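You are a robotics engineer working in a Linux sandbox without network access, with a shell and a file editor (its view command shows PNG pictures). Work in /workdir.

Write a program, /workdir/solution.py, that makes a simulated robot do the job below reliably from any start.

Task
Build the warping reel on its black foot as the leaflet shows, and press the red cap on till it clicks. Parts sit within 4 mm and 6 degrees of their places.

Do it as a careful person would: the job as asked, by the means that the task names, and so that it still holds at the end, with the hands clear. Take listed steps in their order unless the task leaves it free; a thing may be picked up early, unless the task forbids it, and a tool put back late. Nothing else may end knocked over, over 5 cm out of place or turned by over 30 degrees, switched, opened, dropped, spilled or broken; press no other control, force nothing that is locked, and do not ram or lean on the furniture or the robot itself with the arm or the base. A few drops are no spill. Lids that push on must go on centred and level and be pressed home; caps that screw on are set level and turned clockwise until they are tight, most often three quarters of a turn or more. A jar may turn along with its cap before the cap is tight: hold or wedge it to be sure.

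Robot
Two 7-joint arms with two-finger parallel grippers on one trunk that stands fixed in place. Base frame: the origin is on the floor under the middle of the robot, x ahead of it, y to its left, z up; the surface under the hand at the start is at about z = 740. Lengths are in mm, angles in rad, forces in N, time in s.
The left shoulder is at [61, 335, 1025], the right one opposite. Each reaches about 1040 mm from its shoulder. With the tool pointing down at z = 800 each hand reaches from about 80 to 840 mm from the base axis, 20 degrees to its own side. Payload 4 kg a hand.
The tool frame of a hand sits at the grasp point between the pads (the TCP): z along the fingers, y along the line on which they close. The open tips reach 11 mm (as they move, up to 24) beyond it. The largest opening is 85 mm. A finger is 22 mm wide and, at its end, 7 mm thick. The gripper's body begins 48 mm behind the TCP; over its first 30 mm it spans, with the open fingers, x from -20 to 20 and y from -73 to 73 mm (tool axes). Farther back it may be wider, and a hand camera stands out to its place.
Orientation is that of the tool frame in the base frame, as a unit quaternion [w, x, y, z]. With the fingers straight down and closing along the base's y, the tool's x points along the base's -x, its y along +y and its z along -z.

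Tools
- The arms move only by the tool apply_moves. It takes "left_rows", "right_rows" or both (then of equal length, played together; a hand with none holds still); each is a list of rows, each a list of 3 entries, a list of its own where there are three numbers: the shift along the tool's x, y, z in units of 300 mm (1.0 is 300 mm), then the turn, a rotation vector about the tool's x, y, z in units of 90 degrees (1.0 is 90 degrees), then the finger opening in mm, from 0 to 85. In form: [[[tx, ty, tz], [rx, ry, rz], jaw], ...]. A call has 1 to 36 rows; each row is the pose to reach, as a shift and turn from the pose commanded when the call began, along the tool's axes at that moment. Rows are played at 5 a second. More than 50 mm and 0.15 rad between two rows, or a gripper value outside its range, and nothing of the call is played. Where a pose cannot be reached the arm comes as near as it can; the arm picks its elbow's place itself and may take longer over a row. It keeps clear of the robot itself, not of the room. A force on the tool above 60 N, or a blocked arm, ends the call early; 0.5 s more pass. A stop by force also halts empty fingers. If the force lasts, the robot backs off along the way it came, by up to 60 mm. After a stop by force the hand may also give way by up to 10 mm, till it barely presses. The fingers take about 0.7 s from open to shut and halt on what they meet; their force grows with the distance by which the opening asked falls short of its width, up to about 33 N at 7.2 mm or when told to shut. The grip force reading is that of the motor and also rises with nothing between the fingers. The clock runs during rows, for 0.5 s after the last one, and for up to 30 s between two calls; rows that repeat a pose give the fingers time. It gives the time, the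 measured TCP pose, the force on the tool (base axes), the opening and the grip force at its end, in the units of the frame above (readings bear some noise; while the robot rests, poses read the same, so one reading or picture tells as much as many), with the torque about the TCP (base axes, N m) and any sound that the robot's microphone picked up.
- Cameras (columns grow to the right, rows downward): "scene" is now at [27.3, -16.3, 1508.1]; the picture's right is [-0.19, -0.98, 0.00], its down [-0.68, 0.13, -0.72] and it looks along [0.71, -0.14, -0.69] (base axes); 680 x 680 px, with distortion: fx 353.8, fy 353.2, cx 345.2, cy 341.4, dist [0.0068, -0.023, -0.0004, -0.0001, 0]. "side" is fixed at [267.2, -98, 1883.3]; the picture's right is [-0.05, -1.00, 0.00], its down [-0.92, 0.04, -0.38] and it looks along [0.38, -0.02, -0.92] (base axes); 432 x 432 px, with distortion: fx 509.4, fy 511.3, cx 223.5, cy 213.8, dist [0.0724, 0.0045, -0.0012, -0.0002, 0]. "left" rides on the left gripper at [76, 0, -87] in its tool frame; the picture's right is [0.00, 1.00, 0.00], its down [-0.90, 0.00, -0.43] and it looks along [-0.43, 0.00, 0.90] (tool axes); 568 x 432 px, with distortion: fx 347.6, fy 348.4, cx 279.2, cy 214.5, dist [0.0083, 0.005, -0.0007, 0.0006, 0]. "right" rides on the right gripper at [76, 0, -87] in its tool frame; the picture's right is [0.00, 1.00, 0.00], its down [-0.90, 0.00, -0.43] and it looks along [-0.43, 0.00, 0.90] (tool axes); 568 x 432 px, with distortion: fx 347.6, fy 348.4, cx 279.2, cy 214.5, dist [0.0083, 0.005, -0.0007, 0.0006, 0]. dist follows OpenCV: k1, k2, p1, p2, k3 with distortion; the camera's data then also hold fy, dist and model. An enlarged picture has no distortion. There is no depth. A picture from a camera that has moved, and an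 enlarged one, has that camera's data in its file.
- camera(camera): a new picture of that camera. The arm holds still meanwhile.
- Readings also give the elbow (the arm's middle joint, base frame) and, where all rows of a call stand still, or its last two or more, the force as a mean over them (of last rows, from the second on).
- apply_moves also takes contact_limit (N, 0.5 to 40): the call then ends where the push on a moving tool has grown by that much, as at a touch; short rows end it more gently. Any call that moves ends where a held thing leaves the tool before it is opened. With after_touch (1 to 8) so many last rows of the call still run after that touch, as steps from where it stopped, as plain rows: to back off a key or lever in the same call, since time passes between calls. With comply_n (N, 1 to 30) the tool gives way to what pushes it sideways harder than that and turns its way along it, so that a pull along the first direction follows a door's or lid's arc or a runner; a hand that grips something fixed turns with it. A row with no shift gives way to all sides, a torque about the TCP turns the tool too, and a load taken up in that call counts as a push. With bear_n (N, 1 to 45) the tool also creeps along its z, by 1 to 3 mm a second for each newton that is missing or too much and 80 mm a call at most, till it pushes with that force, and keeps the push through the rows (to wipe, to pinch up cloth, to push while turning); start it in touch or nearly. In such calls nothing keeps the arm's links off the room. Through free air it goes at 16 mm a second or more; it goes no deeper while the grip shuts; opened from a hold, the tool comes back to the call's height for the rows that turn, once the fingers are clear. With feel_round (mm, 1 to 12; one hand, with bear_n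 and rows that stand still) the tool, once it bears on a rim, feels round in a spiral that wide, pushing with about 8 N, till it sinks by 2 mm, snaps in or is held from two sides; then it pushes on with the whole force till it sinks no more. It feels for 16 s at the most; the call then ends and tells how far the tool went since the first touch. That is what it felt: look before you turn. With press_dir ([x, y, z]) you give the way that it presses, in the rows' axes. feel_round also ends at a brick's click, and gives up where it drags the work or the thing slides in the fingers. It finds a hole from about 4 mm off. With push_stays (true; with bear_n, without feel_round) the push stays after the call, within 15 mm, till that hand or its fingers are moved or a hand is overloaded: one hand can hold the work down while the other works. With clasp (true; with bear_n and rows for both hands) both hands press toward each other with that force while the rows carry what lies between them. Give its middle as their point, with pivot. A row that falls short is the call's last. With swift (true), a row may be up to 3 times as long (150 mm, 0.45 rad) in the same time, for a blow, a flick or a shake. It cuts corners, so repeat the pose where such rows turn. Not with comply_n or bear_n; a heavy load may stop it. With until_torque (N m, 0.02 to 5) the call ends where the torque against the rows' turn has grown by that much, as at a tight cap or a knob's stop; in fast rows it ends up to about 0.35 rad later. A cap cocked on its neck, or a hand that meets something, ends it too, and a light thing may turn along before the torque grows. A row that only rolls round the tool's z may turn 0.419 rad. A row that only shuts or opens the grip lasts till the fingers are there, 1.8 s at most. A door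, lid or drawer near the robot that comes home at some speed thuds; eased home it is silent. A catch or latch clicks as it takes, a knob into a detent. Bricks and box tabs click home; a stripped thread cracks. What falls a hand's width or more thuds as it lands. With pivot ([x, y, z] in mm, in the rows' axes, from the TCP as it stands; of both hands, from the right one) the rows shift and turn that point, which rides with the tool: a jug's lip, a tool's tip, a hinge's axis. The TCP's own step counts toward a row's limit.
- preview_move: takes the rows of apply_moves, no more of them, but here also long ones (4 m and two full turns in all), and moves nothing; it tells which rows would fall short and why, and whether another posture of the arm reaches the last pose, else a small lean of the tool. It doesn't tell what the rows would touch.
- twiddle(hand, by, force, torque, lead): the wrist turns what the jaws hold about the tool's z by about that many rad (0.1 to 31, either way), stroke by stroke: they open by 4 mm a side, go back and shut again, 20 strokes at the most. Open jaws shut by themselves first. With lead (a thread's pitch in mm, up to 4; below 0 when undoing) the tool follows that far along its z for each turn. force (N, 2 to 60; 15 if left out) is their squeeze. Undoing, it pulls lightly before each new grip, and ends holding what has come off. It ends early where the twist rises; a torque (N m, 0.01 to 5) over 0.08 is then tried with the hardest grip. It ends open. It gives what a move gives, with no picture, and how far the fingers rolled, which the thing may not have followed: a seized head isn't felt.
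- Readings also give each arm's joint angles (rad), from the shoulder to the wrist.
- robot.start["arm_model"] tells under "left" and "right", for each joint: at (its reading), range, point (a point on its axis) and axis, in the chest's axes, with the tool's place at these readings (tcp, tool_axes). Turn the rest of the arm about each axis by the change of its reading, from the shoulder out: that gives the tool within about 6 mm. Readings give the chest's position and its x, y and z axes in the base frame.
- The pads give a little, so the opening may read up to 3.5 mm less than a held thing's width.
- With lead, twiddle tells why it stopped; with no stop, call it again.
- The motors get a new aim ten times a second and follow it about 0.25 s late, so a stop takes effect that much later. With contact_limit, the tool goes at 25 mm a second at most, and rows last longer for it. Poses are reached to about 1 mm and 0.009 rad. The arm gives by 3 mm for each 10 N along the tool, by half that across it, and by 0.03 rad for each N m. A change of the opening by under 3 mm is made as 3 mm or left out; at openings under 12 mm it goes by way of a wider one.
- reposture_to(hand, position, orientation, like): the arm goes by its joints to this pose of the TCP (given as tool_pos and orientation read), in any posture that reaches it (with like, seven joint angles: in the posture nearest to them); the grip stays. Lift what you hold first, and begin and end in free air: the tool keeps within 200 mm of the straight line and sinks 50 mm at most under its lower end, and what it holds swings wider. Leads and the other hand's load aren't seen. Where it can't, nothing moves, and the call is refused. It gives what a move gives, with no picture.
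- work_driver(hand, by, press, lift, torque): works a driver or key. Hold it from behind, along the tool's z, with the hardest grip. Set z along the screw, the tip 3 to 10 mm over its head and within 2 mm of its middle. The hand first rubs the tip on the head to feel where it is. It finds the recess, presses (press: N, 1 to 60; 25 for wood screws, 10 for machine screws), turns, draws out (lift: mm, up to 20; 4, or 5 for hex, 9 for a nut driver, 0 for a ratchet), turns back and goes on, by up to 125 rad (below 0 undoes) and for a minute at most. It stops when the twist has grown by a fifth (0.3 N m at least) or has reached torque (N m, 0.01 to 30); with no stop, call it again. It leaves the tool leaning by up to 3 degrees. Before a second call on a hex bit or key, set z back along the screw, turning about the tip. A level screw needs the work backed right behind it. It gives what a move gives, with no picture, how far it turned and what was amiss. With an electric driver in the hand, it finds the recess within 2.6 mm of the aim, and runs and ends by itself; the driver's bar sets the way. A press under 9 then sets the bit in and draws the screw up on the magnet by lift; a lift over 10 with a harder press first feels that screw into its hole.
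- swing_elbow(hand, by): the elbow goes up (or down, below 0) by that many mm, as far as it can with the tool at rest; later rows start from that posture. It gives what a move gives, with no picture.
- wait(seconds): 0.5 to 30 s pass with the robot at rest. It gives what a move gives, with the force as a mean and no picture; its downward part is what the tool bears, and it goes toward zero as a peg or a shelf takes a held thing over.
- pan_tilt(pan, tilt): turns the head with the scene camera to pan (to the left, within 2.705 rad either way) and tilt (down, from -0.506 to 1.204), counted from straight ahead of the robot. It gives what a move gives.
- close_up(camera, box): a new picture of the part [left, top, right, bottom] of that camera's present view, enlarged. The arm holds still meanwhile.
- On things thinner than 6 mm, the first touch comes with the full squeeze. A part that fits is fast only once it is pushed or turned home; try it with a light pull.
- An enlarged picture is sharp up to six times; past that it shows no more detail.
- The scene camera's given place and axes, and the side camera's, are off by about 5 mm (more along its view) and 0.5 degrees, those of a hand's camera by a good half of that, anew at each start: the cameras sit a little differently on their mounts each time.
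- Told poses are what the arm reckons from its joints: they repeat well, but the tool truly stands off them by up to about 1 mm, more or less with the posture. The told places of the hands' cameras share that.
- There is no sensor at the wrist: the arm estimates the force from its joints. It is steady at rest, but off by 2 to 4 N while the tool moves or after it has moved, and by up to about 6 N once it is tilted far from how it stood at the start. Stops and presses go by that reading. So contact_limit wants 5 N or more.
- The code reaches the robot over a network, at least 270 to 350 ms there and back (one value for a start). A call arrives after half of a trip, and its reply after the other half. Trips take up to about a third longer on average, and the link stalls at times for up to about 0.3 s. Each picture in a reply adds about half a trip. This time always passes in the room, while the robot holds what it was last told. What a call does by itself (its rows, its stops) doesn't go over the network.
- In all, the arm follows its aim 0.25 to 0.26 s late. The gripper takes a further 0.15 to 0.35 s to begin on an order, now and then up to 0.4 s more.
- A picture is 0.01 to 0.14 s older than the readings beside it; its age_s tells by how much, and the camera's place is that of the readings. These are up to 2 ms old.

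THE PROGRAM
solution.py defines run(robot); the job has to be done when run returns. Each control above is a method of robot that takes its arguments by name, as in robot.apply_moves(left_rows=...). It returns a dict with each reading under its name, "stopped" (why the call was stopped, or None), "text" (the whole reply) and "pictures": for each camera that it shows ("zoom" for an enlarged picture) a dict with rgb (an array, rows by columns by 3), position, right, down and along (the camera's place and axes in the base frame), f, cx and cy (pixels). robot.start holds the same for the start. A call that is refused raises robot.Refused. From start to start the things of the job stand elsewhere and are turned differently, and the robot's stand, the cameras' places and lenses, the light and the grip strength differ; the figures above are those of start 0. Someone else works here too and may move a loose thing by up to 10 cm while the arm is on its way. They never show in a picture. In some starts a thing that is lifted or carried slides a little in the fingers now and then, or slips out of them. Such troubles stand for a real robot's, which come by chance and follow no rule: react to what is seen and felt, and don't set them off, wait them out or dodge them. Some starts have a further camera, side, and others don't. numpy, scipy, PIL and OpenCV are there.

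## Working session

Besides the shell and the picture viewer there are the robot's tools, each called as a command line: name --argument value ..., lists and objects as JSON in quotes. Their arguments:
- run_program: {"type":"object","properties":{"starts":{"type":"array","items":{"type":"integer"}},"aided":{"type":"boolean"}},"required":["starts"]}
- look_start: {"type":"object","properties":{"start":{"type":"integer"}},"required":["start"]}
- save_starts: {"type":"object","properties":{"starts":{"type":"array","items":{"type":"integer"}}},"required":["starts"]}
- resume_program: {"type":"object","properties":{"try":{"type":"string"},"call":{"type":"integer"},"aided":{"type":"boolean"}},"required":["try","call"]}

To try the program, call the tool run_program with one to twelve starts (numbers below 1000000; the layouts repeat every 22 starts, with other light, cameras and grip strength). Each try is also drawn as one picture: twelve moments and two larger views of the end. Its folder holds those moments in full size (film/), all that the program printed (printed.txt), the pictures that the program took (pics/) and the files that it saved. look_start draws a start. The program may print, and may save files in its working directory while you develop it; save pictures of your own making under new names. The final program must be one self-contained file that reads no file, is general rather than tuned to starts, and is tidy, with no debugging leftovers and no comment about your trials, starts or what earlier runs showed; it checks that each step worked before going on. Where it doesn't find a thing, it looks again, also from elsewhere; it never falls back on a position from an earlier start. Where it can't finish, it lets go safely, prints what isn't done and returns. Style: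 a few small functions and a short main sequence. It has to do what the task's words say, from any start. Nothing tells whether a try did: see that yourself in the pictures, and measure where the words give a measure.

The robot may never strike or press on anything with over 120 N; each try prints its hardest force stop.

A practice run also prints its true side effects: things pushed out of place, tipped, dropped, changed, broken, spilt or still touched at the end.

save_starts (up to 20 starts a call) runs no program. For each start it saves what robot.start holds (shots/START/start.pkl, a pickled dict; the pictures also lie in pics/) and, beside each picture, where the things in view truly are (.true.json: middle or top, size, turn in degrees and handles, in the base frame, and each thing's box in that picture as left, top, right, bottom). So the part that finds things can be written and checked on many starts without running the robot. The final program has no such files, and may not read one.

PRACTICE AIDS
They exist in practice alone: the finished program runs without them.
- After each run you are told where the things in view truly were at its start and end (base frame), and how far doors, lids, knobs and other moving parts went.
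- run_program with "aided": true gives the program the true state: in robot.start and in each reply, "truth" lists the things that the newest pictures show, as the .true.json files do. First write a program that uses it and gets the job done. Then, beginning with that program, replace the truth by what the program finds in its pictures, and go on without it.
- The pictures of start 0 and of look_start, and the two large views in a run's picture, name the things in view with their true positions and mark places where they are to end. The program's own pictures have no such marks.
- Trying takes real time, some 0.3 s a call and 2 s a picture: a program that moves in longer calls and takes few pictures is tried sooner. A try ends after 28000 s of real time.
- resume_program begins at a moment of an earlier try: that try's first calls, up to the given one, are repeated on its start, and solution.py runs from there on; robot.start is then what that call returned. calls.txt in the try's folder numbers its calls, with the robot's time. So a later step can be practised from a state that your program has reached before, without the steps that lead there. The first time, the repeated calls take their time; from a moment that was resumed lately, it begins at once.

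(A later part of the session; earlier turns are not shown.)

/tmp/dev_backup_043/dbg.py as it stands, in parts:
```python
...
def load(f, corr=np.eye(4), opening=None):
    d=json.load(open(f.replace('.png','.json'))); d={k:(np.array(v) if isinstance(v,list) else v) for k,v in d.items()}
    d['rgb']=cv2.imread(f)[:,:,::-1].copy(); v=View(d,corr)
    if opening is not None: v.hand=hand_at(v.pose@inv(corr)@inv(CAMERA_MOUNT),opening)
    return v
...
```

```bash
cd /workdir; grep -n "SOUND" runs/045_start13/printed.txt | cut -c1-120; grep -h "PRESS {'bear_n': \(14\|22\|30\)" -r runs/0[2-4]*/printed.txt --with-filename | sed 's/runs.//; s/.printed.txt//' | cut -c1-135 | awk '{print}' | tail -75
```

```text
135:[350s #120]    SOUND 'heard' thud ['heard: thud']
337:[834s #316]    SOUND 'heard' snap ['heard: snap']
022_start6:[703s #294]    PRESS {'bear_n': 14, 'press_dir': [np.float64(-0.5951782210514811), np.float64(0.09265258751140751), np.float
022_start7:[728s #305]    PRESS {'bear_n': 14, 'press_dir': [np.float64(-0.34266478405738254), np.float64(0.000552953263215283), np.flo
023_start11:[785s #318]    PRESS {'bear_n': 14} [656.3  48.2 959.2] [656.3  49.3 959.9] [-4.0, -1.0, 13.5] None
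023_start12:[751s #307]    PRESS {'bear_n': 14} [539.6 -43.5 950.2] [539.6 -43.6 949.9] [2.9, 3.9, 14.0] [-0.4, -0.8, -1.4]
023_start13:[724s #296]    PRESS {'bear_n': 14} [628.6 -26.2 961.7] [628.4 -26.3 960.3] [-8.0, 0.7, 12.4] None
023_start8:[733s #323]    PRESS {'bear_n': 14} [681.7  27.8 961.4] [681.5  27.5 960.1] [-3.4, -0.7, 13.1] None
023_start9:[713s #307]    PRESS {'bear_n': 14} [665.5  13.6 961.9] [665.2  12.9 960.8] [-3.9, -3.9, 12.9] None
024_start14:[792s #339]    PRESS {'bear_n': 14} [ 685.2 -119.6  958.2] [ 685.2 -119.4  961.1] [-3.6, 0.0, 13.8] None
024_start15:[657s #291]    PRESS {'bear_n': 14} [662.   -9.1 962.3] [661.8  -9.6 961. ] [-5.7, -6.2, 13.0] None
024_start16:[758s #297]    PRESS {'bear_n': 14} [ 574.  -210.3  961.4] [ 574.2 -209.8  959.6] [-3.9, -0.1, 13.1] None
024_start17:[697s #293]    PRESS {'bear_n': 14} [677.6 -87.9 958.4] [677.3 -88.1 960.1] [-4.9, -2.0, 13.8] [-1.0, -0.7, -79.9]
024_start18:[732s #306]    PRESS {'bear_n': 14} [468.7 -62.7 962.5] [468.1 -62.9 961.1] [-3.7, -2.4, 14.8] None
024_start19:[793s #353]    PRESS {'bear_n': 14} [683.  -44.6 960.9] [682.9 -44.5 959.6] [-3.0, -1.6, 14.7] None
024_start24:[751s #317]    PRESS {'bear_n': 14} [ 643.2 -178.9  958.7] [ 643.4 -178.9  961.2] [-4.9, -2.3, 13.7] None
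024_start32:[776s #300]    PRESS {'bear_n': 14} [ 591.7 -147.3  967.9] [ 591.7 -147.3  966.2] [-2.1, 1.7, 13.8] None
025_start19:[761s #345]    PRESS {'bear_n': 14} [680.9 -44.4 955.7] [680.4 -45.  957.9] [-6.9, -1.7, 13.8] None
026_start19:[800s #354]    PRESS {'bear_n': 14} [676.7 -46.9 958. ] [676.7 -46.8 960.7] [-9.1, 1.3, 13.1] None
027_start19:[995s #439]    PRESS {'bear_n': 14} [679.7 -47.1 957.2] [679.5 -47.  959.3] [-7.6, -1.3, 13.8] None
028_start22:[701s #296]    PRESS {'bear_n': 14} [ 688.3 -139.6  957.6] [ 688.  -139.4  960. ] [-3.8, -2.9, 13.5] None
028_start23:[769s #321]    PRESS {'bear_n': 14} [613.8 -54.1 958. ] [613.7 -54.3 960.7] [-4.6, -4.0, 14.8] None
028_start25:[721s #313]    PRESS {'bear_n': 14} [689.4  -4.6 957.7] [689.3  -4.7 960.3] [-3.2, -0.8, 13.9] None
028_start27:[749s #317]    PRESS {'bear_n': 14} [662.8 -96.5 958.5] [663.5 -96.4 959.6] [-2.7, -1.4, 12.3] None
028_start41:[699s #295]    PRESS {'bear_n': 14} [672.8 -47.5 958.5] [672.6 -47.7 959.2] [-6.7, -3.0, 14.3] None
028_start54:[691s #292]    PRESS {'bear_n': 14} [ 589.9 -147.6  960.7] [ 589.9 -147.9  963. ] [-0.6, -1.4, 13.6] None
028_start58:[710s #301]    PRESS {'bear_n': 14} [ 683.3 -120.7  958.9] [ 682.6 -120.8  959.9] [-9.1, -3.3, 13.7] None
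031_start227:[694s #280]    PRESS {'bear_n': 14} [627.6  31.1 958.5] [627.5  31.  961.1] [-4.7, -2.8, 13.2] None
031_start231:[932s #348]    PRESS {'bear_n': 14} [655.   48.8 958.5] [654.5  48.7 960.2] [-5.8, -2.0, 13.3] None
031_start244:[973s #381]    PRESS {'bear_n': 14} [ 630.4 -167.   960.9] [ 630.5 -166.9  960.6] [-8.7, 0.6, 14.1] [-5.6, 8.6, -10.5]
031_start244:[975s #382]    PRESS {'bear_n': 22} [ 630.5 -166.9  960.6] [ 630.4 -166.9  960.4] [-12.0, 0.6, 21.9] [-5.6, 8.6, -10.5]
031_start244:[977s #383]    PRESS {'bear_n': 30} [ 630.4 -166.9  960.4] [ 630.2 -166.9  960.1] [-14.2, -0.3, 29.9] [-5.6, 8.6, -10.5]
031_start247:[740s #291]    PRESS {'bear_n': 14} [668.2 -95.4 958.4] [668.6 -95.5 961.1] [-4.3, -0.4, 13.2] None
031_start247:[742s #292]    PRESS {'bear_n': 22} [668.6 -95.5 961.1] [668.3 -95.5 960. ] [-6.6, -1.7, 22.0] None
031_start252:[789s #316]    PRESS {'bear_n': 14} [ 585.3 -148.3  958.1] [ 585.  -148.1  958.9] [-2.2, -3.4, 14.2] None
031_start253:[1494s #538]    PRESS {'bear_n': 14} [649.2  60.8 956.6] [648.8  60.8 955.2] [-6.5, 2.1, 13.9] None
031_start26:[727s #293]    PRESS {'bear_n': 14} [663.5  28.3 957.8] [662.8  29.5 958.7] [-4.8, -1.4, 12.8] None
036_start234:[904s #352]    PRESS {'bear_n': 14} [ 685.7 -119.7  959. ] [ 685.7 -119.9  961.6] [-6.1, -1.2, 13.5] None
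038_start244:[1008s #388]    PRESS {'bear_n': 14} [ 638.3 -166.6  949.2] [ 637.8 -166.1  950.9] [-5.3, 3.4, 12.5] None
039_start264:[670s #281]    PRESS {'bear_n': 14} [ 689.  -137.7  961.4] [ 688.8 -138.1  960. ] [-3.5, -2.9, 12.2] None
039_start265:[710s #290]    PRESS {'bear_n': 14} [614.8 -54.1 957.6] [614.6 -54.4 960. ] [-4.5, -1.3, 12.5] None
039_start266:[750s #320]    PRESS {'bear_n': 14} [ 643.1 -180.   958.3] [ 642.6 -180.   960.3] [-5.5, 1.2, 13.5] [-0.5, -0.6, -80.1]
039_start267:[659s #275]    PRESS {'bear_n': 14} [687.6  -4.8 958.5] [687.5  -4.8 960.6] [-2.9, -1.8, 12.8] None
039_start268:[684s #279]    PRESS {'bear_n': 14} [663.9  29.1 955.6] [664.2  29.3 957.8] [-2.4, -2.5, 12.9] None
039_start269:[713s #290]    PRESS {'bear_n': 14} [667.2 -93.9 958.5] [667.  -93.8 960.6] [-5.2, 0.4, 13.6] None
039_start270:[698s #289]    PRESS {'bear_n': 14} [ 600.6 -113.8  959.1] [ 600.3 -113.7  961.5] [-3.3, -2.9, 14.3] None
039_start271:[1525s #545]    PRESS {'bear_n': 14} [615.2  26.2 958.6] [614.9  26.1 960.8] [-6.5, -2.8, 13.5] None
039_start272:[740s #309]    PRESS {'bear_n': 14} [682.4  26.4 958. ] [682.2  26.2 960.3] [-4.2, -1.7, 12.6] None
039_start273:[761s #320]    PRESS {'bear_n': 14} [665.9  12.7 961.6] [665.9  12.6 960.4] [-5.8, -0.3, 13.9] [-0.2, -0.2, -80.0]
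041_start271:[786s #333]    PRESS {'bear_n': 14} [628.9  32.2 958.4] [628.9  32.3 960.4] [-7.0, -3.6, 13.7] None
043_start20:[678s #279]    PRESS {'bear_n': 14} [645.1 -28.5 958. ] [644.9 -28.7 960.6] [-6.4, -0.9, 13.8] None
043_start284:[708s #306]    PRESS {'bear_n': 14} [646.4 -27.4 958.5] [646.3 -27.5 961.1] [-2.7, -3.9, 13.4] [-1.0, -0.5, -80.0]
043_start285:[1005s #407]    PRESS {'bear_n': 14} [572.2 -71.1 956.5] [572.4 -70.9 954.8] [-2.9, -2.4, 14.8] None
043_start285:[1007s #408]    PRESS {'bear_n': 22} [572.4 -70.9 954.8] [572.4 -70.8 954.6] [-5.0, -3.5, 22.0] None
043_start285:[1009s #409]    PRESS {'bear_n': 30} [572.4 -70.8 954.6] [572.3 -70.7 954.3] [-5.7, -4.8, 30.3] None
043_start285:[1130s #459]    PRESS {'bear_n': 14} [580.1 -75.1 962.1] [579.7 -75.5 960.5] [-4.2, -1.6, 14.5] None
043_start286:[731s #316]    PRESS {'bear_n': 14} [ 687.6 -139.8  957.3] [ 687.6 -139.7  959.3] [-5.0, -2.3, 12.6] None
043_start288:[761s #332]    PRESS {'bear_n': 14} [ 641.7 -178.9  958.7] [ 641.5 -179.   960.6] [-6.0, -1.8, 14.0] [-0.6, 0.2, -80.2]
045_start13:[893s #336]    PRESS {'bear_n': 14} [628.  -25.1 961.8] [628.2 -25.6 961.6] [-4.6, -2.8, 14.0] None
045_start13:[895s #337]    PRESS {'bear_n': 22} [628.2 -25.6 961.6] [628.7 -25.7 960.7] [-8.8, -4.3, 19.5] None
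045_start13:[897s #338]    PRESS {'bear_n': 30} [628.7 -25.7 960.7] [629.7 -25.  956.5] [-7.1, -5.0, 28.8] None
045_start3:[983s #375]    PRESS {'bear_n': 14} [688.8  -5.4 962.1] [688.7  -5.2 960.7] [-4.1, -3.7, 13.4] None
045_start7:[872s #347]    PRESS {'bear_n': 14} [627.5  37.8 961.7] [627.6  37.5 960.2] [-3.2, 2.8, 13.2] None
```

```bash
cd /workdir && sed -n 95,112p runs/045_start12/printed.txt | cut -c1-170; cat dev/mock.py; ls runs/045_start13/film; python3 - <<'E'
import pickle
s=pickle.load(open('/workdir/shots/12/start.pkl','rb')); print(s['arm_model']['left']['range'])
E
```

```text
[213s #64]       cap [634.4, -215.1, 751.0] yaw 0.0 lean [0.0, 0.0] False 0.68
[213s #64] scan 1 stave 
[213s #64]       stave [609.1, -341.6, 824.2] yaw 3.1 lean [0.2, 0.0] False 0.68
[213s #64]       stave [667.1, -338.5, 824.4] yaw 3.1 lean [0.5, -0.2] False 0.67
[213s #64]       stave [605.9, -281.5, 824.2] yaw 3.1 lean [0.2, -0.1] False 0.65
[213s #64]       stave [663.6, -278.6, 824.0] yaw 3.1 lean [-0.1, -0.0] False 0.63
[213s #64]       rack [597.2, -312.3, 740.0] yaw 3.1 lean [0.0, -0.0] False 0.83
[228s #68]    fit inspect rack [597.2, -312.3, 740.0] yaw 3.1 lean [0.0, -0.0] False 0.0
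[228s #68] scan 2 cross arm sure
[228s #68]       cross arm [606.8, 212.8, 755.0] yaw 1.4 lean [0.1, 0.9] DOWN True 0.88
[228s #68]       cross arm [604.1, 324.8, 755.5] yaw 1.4 lean [0.1, 1.1] DOWN False 0.86
[228s #68]       cross arm [605.4, 268.8, 755.2] yaw 1.3 lean [-0.2, -0.7] True 0.83
[228s #68]       cross arm [608.1, 156.7, 754.8] yaw 1.3 lean [-0.2, -0.1] True 0.83
[228s #68]    CPU scan 6.9
[228s #68] TAKE cross arm [608.1, 156.7, 754.8] yaw 1.3 lean [-0.2, -0.1] at [555.0, 155.4, 772.9] head 1 tilt 35
[244s #69]    CPU travel 3.2
[244s #69]    travel left [0.33, 0.34, 0.36] 18 0.38 now 1.11 [1.117, 0.81, 0.888, 2.154, 1.03, -0.309, -1.689]
[252s #71] UNWOUND left [-0.504, 0.086, 0.12, 1.861, -0.044, 0.934, 0.119]
# kinematic dry run of the planner on saved layouts (no pictures, perception replaced by the truth)
exec(open('/workdir/dev/env.py').read())
import time,sys
class Fake:
    class Refused(Exception): pass
    def __init__(s,start): s.start=start; s.r={k:v for k,v in start.items() if k!='pictures'}; s.t=0; s.rows=0; s.bench=None
    def setpose(s,n,p):
        x,y,z,w=Rotation.from_matrix(p[:3,:3]).as_quat(); s.r[n+'_tool_pos']=list(p[:3,3]); s.r[n+'_orientation']=[w,x,y,z]
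    def apply_moves(s,**k):
        for h in s.bench.hands:
            rows=k.get(h.name+'_rows')
            if rows:
                assert len(rows)<=36
                P=[h.aim]+[h.aim@frame(np.array(r[0])*300,turn(*np.array(r[1])*90)[:3,:3]) for r in rows]
                for a,b in zip(P,P[1:]):
                    w=inv(a)@b; assert norm(w[:3,3])<=50 and norm(turn_of(w))<=8.59,(norm(w[:3,3]),norm(turn_of(w)))
                s.follow(h,P); s.setpose(h.name,P[-1]); s.t+=len(rows)/5+0.85
                j=rows[-1][2]; s.r[h.name+'_gripper_width']=j if j>0 else s.w
        s.r['text']='snap' if 'bear_n' in k else ''; s.r['stopped']=None
        return dict(s.r)
    def follow(s,h,P,q=None):
        q=np.array(h.joints if q is None else q); L=h.linkage
        for a,b in zip(P,P[1:]):
            for pose in [between(a,b,k/3) for k in (1,2,3,3)]:
                tool,points,J=L.place(q); miss=np.r_[(pose-tool)[:3,3]/300,np.radians(turn_of(pose@inv(tool)))]
                q+=J@np.linalg.solve(J.T@J+0.001*np.eye(6),miss)
            s.least=min(s.least,L.leeway(q,[b],0)[0])
        s.r[h.name+'_joint angles']=q.round(3).tolist()
    least=9
    def reposture_to(s,hand,like,position=None,orientation=None):
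        h=getattr(s.bench,hand); p=h.rest if position is None else frame(position,h.rest[:3,:3]); s.t+=3; l=s.least; s.follow(h,[p]*6,like); s.least=l; s.setpose(hand,p); VERB and print('     reposture',bool(h.held),s.r[hand+'_joint angles']); return dict(s.r)
    def swing_elbow(s,**k): return dict(s.r)
def layout(n):
    T={}
    for f in sorted(glob.glob(f'/workdir/shots/{n}/pics/*.true.json')):
        for t in json.load(open(f))['things']: T[t['name']+str(np.round(t['centre']))]=t
    return list(T.values())
def make(n):
    st=pickle.load(open(f'/workdir/shots/{n}/start.pkl','rb')); r=Fake(st); b=Bench(r); r.bench=b; L=layout(n)
    if not L: return None
    v=View(st['pictures']['scene']); b.overview=v; b.table=table_outline(v); foot=find_foot(v); b.leaflet=find_leaflet(v.keep_to(b.table),foot)
    for t in L:
        c=t['centre']; nm=t['name']
        if nm=='reel foot': b.foot=Thing(FOOT,shift(*c[:2],740))
        if nm=='stave rack': b.rack=Thing(RACK,shift(*c[:2],740)@turn(z=t['yaw']+90))
        sh={'cross arm':ARM,'reel stave':STAVE,'white bearing ring':RING,'red end cap':CAP}.get(nm)
        if sh: b.loose.append(Thing(sh,frame(c)@turn(z=t['yaw'])@turn(x=t['tilt'])))
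    if b.foot is None: b.foot=foot
    sv=[t for t in L if t['name']=='reel stave']
    if b.rack is None and len(sv)==4: b.rack=Thing(RACK,shift(*np.mean([t['centre'] for t in sv],0)[:2],740)@turn(z=wrapped(sv[0]['yaw']+90,90))@shift(-39))
    move_all([b.leaflet],frame(b.foot.at-foot.at))
    for h in b.hands: r.setpose(h.name,h.rest); r.reposture_to(h.name,[-0.6,0.1,0,1.9,0,0.9,0.1]); h.readings.update(r.r); h.aim=h.rest
    board=[t for t in b.loose if t.shape is ARM]; c=np.mean([t.at for t in board],0)
    b.board=Thing(Shape([box((-120,120),(-110,110),(0,6))]),shift(*c[:2],740))
    return r,b
Hand.view=lambda s,p=None:type('V',(),{'keep_to':lambda s,t:s})()
refit=lambda *a:True
measure_held=lambda *a:None
Bench.follow_foot=Bench.follow_arms=lambda *a:None
Bench.check_staves=lambda b:[h.park(b.things()) for h in b.hands]
Bench.survey=lambda b:[h.park(b.things()) for h in b.hands]
Bench.is_bare=lambda b,t:t.clearance(b.things()+[b.board])>=30
def _scan(b,views,shape,sure=False):
    new=[Thing(t.shape,t.pose) for t in b.loose if t.shape is shape]
    for t in new: t.sure=True
    b.loose=[t for t in b.loose if t.shape is not shape]+new
Bench.scan=_scan
Bench.check_seat=lambda b,v,sure,seat:b.built.append(Thing(b.next_shape(),seat)) or []
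_take=take
def _tool(p): return f"{np.round(p[:3,3]).tolist()} head {wrapped(bearing(p[:3,1])+90):.0f} tilt {tilt_of(p):.0f}"
def take(b,h,t,tool):
    b.robot.w=width_across(t.shape,tool); VERB and print('  take',desc(t),h.name,_tool(t.pose@tool)); _take(b,h,t,tool)
_lg=let_go
def let_go(h): VERB and print('     put',desc(h.held),_tool(h.pose)); _lg(h)
VERB=True
if __name__=='__main__':
    VERB='-v' in sys.argv
    for n in [int(a) for a in sys.argv[1:] if a.isdigit()]:
        m=make(n)
        if not m: continue
        r,b=m; t0=time.process_time(); print('start',n,'foot',b.foot.at[:2],[sum(t.shape is s for t in b.loose) for s in (ARM,STAVE,RING,CAP)],b.rack is not None)
        if not b.rack: continue
        going=True
        for h in b.hands:
            b.bring_in(h)
            for swing, tilt, distance in ((0, 45, 300), (45, 58, 230), (0, 28, 290), (-45, 58, 230)):
                for pose in h.viewpoints(b.foot.at + 80 * UP, b.things(), (distance, distance + 40), swing, tilts=(tilt, tilt + 10)): h.travel(pose,b.things())
        print('     calib least',round(r.least,2),round(r.t)); r.least=9
        while going and len(b.built)<10:
            t1=time.process_time(); going=persist(r,partial(add_part,b),2); VERB and print('     cpu',round(time.process_time()-t1,1),'least',round(r.least,2)); r.least=9
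        for h in b.hands: persist(r,partial(stand_back,b,h),3)
        print('   built',len(b.built),'yaw',b.parts(ARM) and round(bearing(b.parts(ARM)[0].pose[:3,0])),'robot s',round(r.t),'cpu',round(time.process_time()-t0),flush=True)
00_0s.png
01_41s.png
02_70s.png
03_113s.png
04_151s.png
05_207s.png
06_259s.png
07_343s.png
08_432s.png
09_611s.png
10_763s.png
11_917s.png
[[-3.05433, 3.05433], [-2.19911, 2.19911], [-3.05433, 3.05433], [0.03491, 2.53073], [-3.05433, 3.05433], [-2.04204, 2.04204], [-3.05433, 3.05433]]
```

```bash
cd /workdir; ls dev; wc -l dev/p*.py; cat dev/p4_hand.py
```

```text
base0.py
brief.sh
brief2.sh
build.sh
dbg.py
ed.py
env.py
footer.py
fuzz.py
margins.py
mc.py
mkstate.py
mock.py
mockall.sh
mont.py
p1_geom.py
p2_vision.py
p3_find.py
p4_hand.py
p5_grip.py
p6_bench.py
p7_job.py
pic.py
   291 dev/p1_geom.py
   266 dev/p2_vision.py
   296 dev/p3_find.py
   352 dev/p4_hand.py
   129 dev/p5_grip.py
   301 dev/p6_bench.py
   353 dev/p7_job.py
     8 dev/pic.py
  1996 total
# ---------------------------------------------------------------- the hands

GOOD_EASE = 0.35


class Trouble(Exception):
    """A step went wrong, and has to be tried afresh."""


def width_across(shape, tool):
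    """How wide a part is between the fingers, given the tool's pose in the part's own axes."""
    width, height = {RING: (54, 8), ARM: (26, 18), STAVE: (18, 152), CAP: (22, 18)}[shape]
    return height if abs(tool[2, 1]) > 0.7 else width


class Linkage:
    """The joints of an arm. It follows rows with the least turn of its joints, so its posture can be foreseen."""

    def __init__(self, model, chest):
        self.zero, self.ends = np.array(model["at"]), np.array(model["range"])
        self.points, self.axes = carry(chest, model["point"]), unit(np.array(model["axis"])) @ chest[:3, :3].T
        self.tool = chest @ frame(model["tcp"], np.transpose(model["tool_axes"]))

    def place(self, joints):
        """The tool's pose, a point on each joint's axis, and how each joint moves the tool."""
        turns = Rotation.from_rotvec(self.axes * (joints - self.zero)[:, None]).as_matrix()
        steps = [frame(point - axes @ point, axes) for point, axes in zip(self.points, turns)]
        links = np.array(list(accumulate(steps, np.matmul)))
        tool, axes = links[-1] @ self.tool, np.einsum("kij,kj->ki", links[:, :3, :3], self.axes)
        points = np.einsum("kij,kj->ki", links[:, :3, :3], self.points) + links[:, :3, 3]
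        return tool, points, np.hstack([np.cross(axes, tool[:3, 3] - points) / 300, axes])

    def leeway(self, joints, poses, sway):
        """At each of these poses, how far (in rad) the joints are from their ends and the elbow from hanging low.

        `sway` first moves the elbow aside, to allow for what can't be foreseen.
        """
        joints, leeway = joints + sway * np.linalg.svd(self.place(joints)[2].T)[2][-1], []
        for pose in poses:
            for _ in range(2):
                tool, points, slope = self.place(joints)
                miss = np.r_[(pose - tool)[:3, 3] / 300, np.radians(turn_of(pose @ inv(tool)))]
                joints += slope @ np.linalg.solve(slope.T @ slope + 0.001 * np.eye(6), miss)
            upper_arm, reach = points[[3, 5]] - points[1]
            droop = np.radians(angle_between(np.cross(reach, upper_arm), np.cross(reach, UP)))
            room = np.minimum(joints - self.ends[:, 0], self.ends[:, 1] - joints) * (1, 1, 1, 5, 1, 3, 1)
            leeway.append(min(room.min(), 1.7 - droop))
        return np.array(leeway)


class Hand:
    """One arm with its gripper and its camera. Both hands share the newest readings."""

    def __init__(self, robot, name, readings):
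        self.robot, self.name, self.readings = robot, name, readings
        self.side = 1 if name == "left" else -1
        chest = frame(readings["chest position"], np.transpose(readings["chest axes"]))
        self.linkage = Linkage(robot.start["arm_model"][name], chest)
        self.shoulder = self.linkage.points[1]
        self.aim, self.opening = self.pose, 85.0
        self.correction = np.eye(4)
        self.held, self.grip, self.heard = None, None, set()
        self.rest = shift(400, 560 * self.side, 1030) @ pointing(30 * self.side, 15)

    @property
    def pose(self):
        w, x, y, z = self.readings[self.name + "_orientation"]
        return frame(self.readings[self.name + "_tool_pos"], Rotation.from_quat([x, y, z, w]).as_matrix())

    @property
    def width(self):
        return self.readings[self.name + "_gripper_width"]

    @property
    def joints(self):
        return np.array(self.readings[self.name + "_joint angles"])

    def note(self, reply):
        self.readings.update(reply)
        self.heard |= {sound for sound in ("snap", "click") if sound in reply["text"]}
        if self.held:
            self.held.pose = self.pose @ self.grip
        return reply

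    def play(self, poses, **options):
        """Plays the poses as rows; tells whether they ran to the end."""
        rows = []
        for pose in poses:
            way = inv(self.aim) @ pose
            rows.append([list(way[:3, 3] / 300), list(turn_of(way) / 90), float(self.opening)])
        reply = self.note(self.robot.apply_moves(**{self.name + "_rows": rows}, **options))
        if not (reply["stopped"] or options) and span(poses[-1], self.pose) > 5:
            self.note(self.robot.wait(seconds=0.5))
        miss = inv(poses[-1]) @ self.pose
        arrived = not reply["stopped"] and norm(miss[:3, 3]) < 5 and norm(turn_of(miss)) < 3
        if arrived and "bear_n" not in options:
            self.aim = poses[-1]
        elif options and "measured one" not in str(reply["stopped"]) and norm(turn_of(miss)) < 1:
            self.aim = frame(self.pose[:3, 3], poses[-1][:3, :3])
        else:
            self.aim = self.pose
        if self.held:
            self.check_hold("left the tool" in str(reply["stopped"]))
        return arrived

    def check_hold(self, lost):
        """If the part is gone, opens the fingers, which may have shut on the axle or a peg in its place."""
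        shape, width = self.held.shape, width_across(self.held.shape, inv(self.grip))
        if lost or self.width < width - 5:
            self.held = None
            self.set_fingers(width + 12)
            raise Trouble(f"the {shape.name} slipped out of the fingers")

    def move(self, *targets, step=45.0, pause=0):
        """Moves straight from pose to pose, starting and ending softly; tells whether it got there."""
        poses = []
        for start, end in zip((self.aim, *targets), targets):
            way = inv(start) @ end
            count = int(np.ceil(1.57 * max(norm(way[:3, 3]) / step, norm(turn_of(way)) / 8) - 0.01))
            poses += [between(start, end, (1 - np.cos(np.pi * (k + 1) / count)) / 2) for k in range(count)]
            poses += [end] * (count > 0 and end is not targets[-1])
        poses += [targets[-1]] * pause
        return all(self.play(poses[k:k + 36]) for k in range(0, len(poses), 36))

    def feel_to(self, target, force, speed=25.0):
        """Moves toward a pose till the push grows by a force; tells whether the way was free."""
        count = int(np.ceil(span(self.aim, target) / (speed / 5) + 0.01))
        poses = [between(self.aim, target, (k + 1) / count) for k in range(count)]
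        return all(self.play(poses[k:k + 36], contact_limit=force) for k in range(0, count, 36))

    def feel(self, way, force, speed=25.0):
        return self.feel_to(frame(way) @ self.aim, force, speed)

    def press(self, force, **options):
        """Pushes straight down with a force."""
        self.play([self.aim] * 6, bear_n=force, press_dir=list(-self.aim[2, :3]), **options)

    def wriggle(self, depth, radius=2.4):
        """Goes down on a narrow helix, so that edges which lie on each other find their gap without force."""
        steps = [turn(z=45 * k) @ shift(radius * min(k / 3, 1, (34 - k) / 3), 0, -depth * k / 34) for k in range(1, 35)]
        return self.play([frame(step[:3, 3]) @ self.aim for step in steps], contact_limit=16)

    def settle(self, target, within=0.35):
        """Corrects what the arm's joints leave over, till the measured pose is the target."""
        for gain in (1.0, 0.8, 0.7, 0.7, 0.6):
            miss = inv(self.pose) @ target
            if norm(miss[:3, 3]) < within and norm(turn_of(miss)) < 0.4:
                break
            self.play([between(self.aim, self.aim @ miss, gain)] * 2)
        self.take_bearings()

    def take_bearings(self):
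        """Reckons from the measured place again, so that small errors of the rows don't add up."""
        self.aim = frame(self.pose[:3, 3], self.aim[:3, :3])

    def set_fingers(self, opening):
        self.opening = opening
        self.play([self.aim] * 3)

    def facing(self, pose):
        """How far the tool is rolled from having its camera away from the shoulder."""
        return wrapped(heading_of(pose) - self.outward(pose[:3, 3] - WRIST_BEHIND * pose[:3, 2]))

    def reaches(self, pose, spare=17.0):
        """Whether the arm, with its elbow up, gets to a pose with some reach to spare."""
        wrist = pose[:3, 3] - WRIST_BEHIND * pose[:3, 2] - self.shoulder
        length = norm(wrist)
        if not 260 + spare < length < UPPER_ARM + FOREARM - spare or wrist[0] < 140:
            return False
        along = (length ** 2 + FOREARM ** 2 - UPPER_ARM ** 2) / (2 * length)
        forearm = along * unit(wrist) - np.sqrt(FOREARM ** 2 - along ** 2) * unit(UP - wrist * wrist[2] / length ** 2)
        return angle_between(forearm, pose[:3, 2]) < 120 - spare / 2 and abs(self.facing(pose)) < 160 - spare

    def outward(self, point):
        """The heading from the shoulder to a point."""
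        return bearing(point - self.shoulder)

    def solids(self, pose, opening=None):
        """The hand at a pose with what it holds, or empty with a given opening."""
        if opening is not None:
            return hand_at(pose, opening)
        if self.held:
            return [*hand_at(pose, self.width), Thing(self.held.shape, pose @ self.grip)]
        return hand_at(pose, self.opening)

    def clearance(self, pose, things, opening=None):
        """The least distance of the hand at a pose, and of what it holds, from the things and the table."""
        return min(min(solid.clearance(things), solid.lowest() - TABLE_Z) for solid in self.solids(pose, opening))

    def at_height(self, pose, height):
        """The pose with its lowest point this high over the table, drawn in as far as the arm's reach requires."""
        rise = TABLE_Z + height - min(solid.lowest() for solid in self.solids(pose))
        pose = shift(z=rise if self.held else max(rise, 0)) @ pose
        inward = unit((self.shoulder - pose[:3, 3] + WRIST_BEHIND * pose[:3, 2]) * (1, 1, 0))
        drawn = (frame(inward * way) @ pose for way in range(0, 200, 10))
        return next((near for near in drawn if self.reaches(near)), pose)

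    def ways(self, target, things):
        """The ways to the target that keep clear of the things: high with an empty hand, and low with a load."""
        start = self.aim
        ends = [(pose, self.clearance(pose, things)) for pose in (start, target)]

        def free(*poses):
            for a, b in zip(poses, poses[1:]):
                count = int(np.ceil(span(a, b) / 14))
                for k in sorted(range(1, count + 1), key=lambda k: -(k & -k)):
                    pose = between(a, b, k / count)
                    margin = min(16, *(gap - 1.5 + 0.04 * span(end, pose) for end, gap in ends))
                    if not (self.reaches(pose, 6) or span(start, pose) < 60) or self.clearance(pose, things) < margin:
                        return False
            return True

        def way_out(pose, height):
            steps = [pose @ shift(z=-way) for way in (0, 50, 110)]
            steps += [aside(pose, swing, way) for way in (50, 100, 160) for swing in (180, 135, -135, 90, -90, 0)]
            ways = ([pose, step, self.at_height(step, height)] for step in steps)
            return next((way for way in ways if free(*way)), None)

        if span(start, target) < 260 and free(start, target):
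            yield [target]
        for height in (55, 90, 130, 175, 220, 270) if self.held else (225, 270, 180, 130, 310):
            if (leave := way_out(start, height)) and (arrive := way_out(target, height)):
                yield from (leave[1:] + via + arrive[::-1] for via in self.detours(leave[-1], arrive[-1], height)
                            if free(leave[-1], *via, arrive[-1]))

    def detours(self, start, end, height):
        """Poses to pass between two others, so that the wrist can go round its straight position on either side."""
        def held(pose, swing=0, tilt=12):
            return self.at_height(frame(pose[:3, 3]) @ pointing(self.outward(pose[:3, 3]) + swing, tilt), height)

        middle = between(start, end, 0.5)
        yield from ([], [held(middle)], [held(start), held(end)])
        for swing in (45, -45):
            yield from ([held(middle, swing, 35)], [held(start, swing, 40), held(start, swing, 10), held(end)])

    def ease(self, poses):
        """The least leeway of the arm on a way, less what it lacks at the start, or else that at the end."""
        steps = [between(a, b, share) for a, b in zip([self.aim, *poses], poses)
                 for share in np.linspace(0, 1, 2 + int(span(a, b) / 20))]
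        leeway = np.min([self.linkage.leeway(self.joints, steps, sway) for sway in (-0.25, 0.25)], axis=0)
        return min(leeway.min() + max(0.45 - leeway[0], 0), leeway[-1])

    def easiest(self, target, things, onward):
        """The first way that leaves the arm in a good posture, also for the poses that follow, or else the best."""
        best, most = None, -np.inf
        for way in islice(self.ways(target, things), 18):
            ease = self.ease([*way, *onward])
            best, most = (way, ease) if ease > most + 0.05 else (best, most)
            if most > GOOD_EASE:
                break
        return best, most

    def has_way(self, target, things):
        return any(self.ease(way) > 0 for way in islice(self.ways(target, things), 18))

    def way_to(self, target, things, onward):
        """The way to the target. A hand that is hemmed in rises first; an arm that would wind up is put right."""
        way, ease = self.easiest(target, things, onward)
        if way is None and self.aim[2, 3] < TABLE_Z + 250:
            self.rise(things)
            way, ease = self.easiest(target, things, onward)
        if way and ease < 0.1:
            if self.held:
                self.nod([target, *onward], things)
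            else:
                self.unwind(things)
            way, ease = self.easiest(target, things, onward)
        if ease < -0.1:
            raise Trouble(f"there is no free way for the {self.name} hand")
        return way

    def travel(self, target, things, onward=(), pause=0):
        """Goes to the target, setting out afresh if it strays without having touched anything."""
        for _ in range(2):
            if self.move(*self.way_to(target, things, onward), step=32 if self.held else 48, pause=pause):
                return self.take_bearings()
            if self.readings["stopped"]:
                break
        raise Trouble(f"the {self.name} hand was held up on its way")

    def rise(self, things):
        """Goes straight up by 45 mm, or as far as nothing is over the hand and what it holds."""
        least = min(self.clearance(self.aim, things), 3) - 1.5
        way = next((z - 5 for z in range(10, 50, 5) if self.clearance(shift(z=z) @ self.aim, things) < least), 45)
        self.move(shift(z=way) @ self.aim, step=15)

    def straighten(self):
        """Goes to the rest pose by the joints, with the elbow up and the wrist unwound."""
        x, y, z, w = Rotation.from_matrix(self.rest[:3, :3]).as_quat()
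        posture = [-0.6, 0.1, 0.0, 1.9, 0.0, 0.9, 0.1]
        if np.abs(self.joints - posture).max() > 0.45 and self.pose[2, 3] > TABLE_Z + 280:
            with suppress(self.robot.Refused):
                self.note(self.robot.reposture_to(hand=self.name, position=list(self.rest[:3, 3]),
                                                  orientation=[w, x, y, z], like=posture))
                self.aim = self.pose

    def unwind(self, things):
        """Rises high over everything, and straightens the arm from there."""
        self.move(*next(self.ways(self.at_height(self.aim, 380), things), [self.aim]))
        self.straighten()

    def nod(self, onward, things):
        """Tips the tool to the side that best suits the poses ahead, taking the wrist through its straight position."""
        nods = [shift(z=20) @ self.aim @ turn(z=side) @ turn(x=15) @ turn(z=-side) for side in range(0, 360, 20)]
        eases = [self.ease([pose, self.at_height(pose, 220), *onward]) for pose in nods]
        eases = np.min([np.roll(eases, step) for step in (-1, 0, 1)], axis=0)
        for k in np.argsort(-eases):
            if eases[k] > 0.1 and self.clearance(nods[k], things) > 12:
                return self.move(nods[k])
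        return False

    def park(self, things):
        if span(self.aim, self.rest) > 20:
            self.travel(self.rest, things)
            self.straighten()

    def camera_pose(self, pose):
        return pose @ CAMERA_MOUNT @ self.correction

    def view(self, points=None):
        """A picture from the hand's camera: whole, or enlarged to show some points."""
        whole = self.robot.start["pictures"][self.name]
        part = points is not None and zoom_box(whole, self.camera_pose(self.pose), points)
        if part and part[2] - part[0] < 0.9 * whole["rgb"].shape[1]:
            picture = self.robot.close_up(camera=self.name, box=part)["pictures"]["zoom"]
        else:
            picture = self.robot.camera(camera=self.name)["pictures"][self.name]
        return View(picture, self.correction, hand_at(self.pose, self.width))

    def viewpoints(self, point, things, distances, swing, sidestep=0.0, tilts=(28, 40, 15, 55)):
        """A pose from which the camera sees the point, or two that step aside by a share of the distance, or none."""
        for distance, tilt, off in product(distances, tilts, (0, 25, -25, 50, -50, 80, -80)):
            pose = pointing(self.outward(point) + swing + off, tilt)
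            camera = self.camera_pose(pose)
            pose[:3, 3] = point - camera[:3, 3] - distance * unit(camera[:3, 2] - 0.1 * camera[:3, 1])
            stands = [pose @ shift(y=y * distance) for y in {-sidestep, sidestep}]
            if all(self.reaches(stand) and self.clearance(stand, things) > 20 and not any(
                    thing.hides(np.array([point]), self.camera_pose(stand)[:3, 3], 6)[0] for thing in things
                    if thing.gap([point]) > 8) for stand in stands):
                return sorted(stands, key=lambda stand: norm(stand[:3, 3] - self.aim[:3, 3]))
        return []


def zoom_box(picture, camera_pose, points):
    """The part of a camera's picture that shows these points."""
    size, local = np.array(picture["rgb"].shape[1::-1]), carry(inv(camera_pose), points)
    pixels = picture["f"] * local[:, :2] / np.maximum(local[:, 2:], 1) + (picture["cx"], picture["cy"])
    half = size / 2 * np.clip((np.ptp(pixels, axis=0) / size).max(), 1 / 6, 1)
    middle = np.clip((pixels.min(0) + pixels.max(0)) / 2, half, size - half)
    return [int(round(value)) for value in (*(middle - half), *(middle + half))]
```

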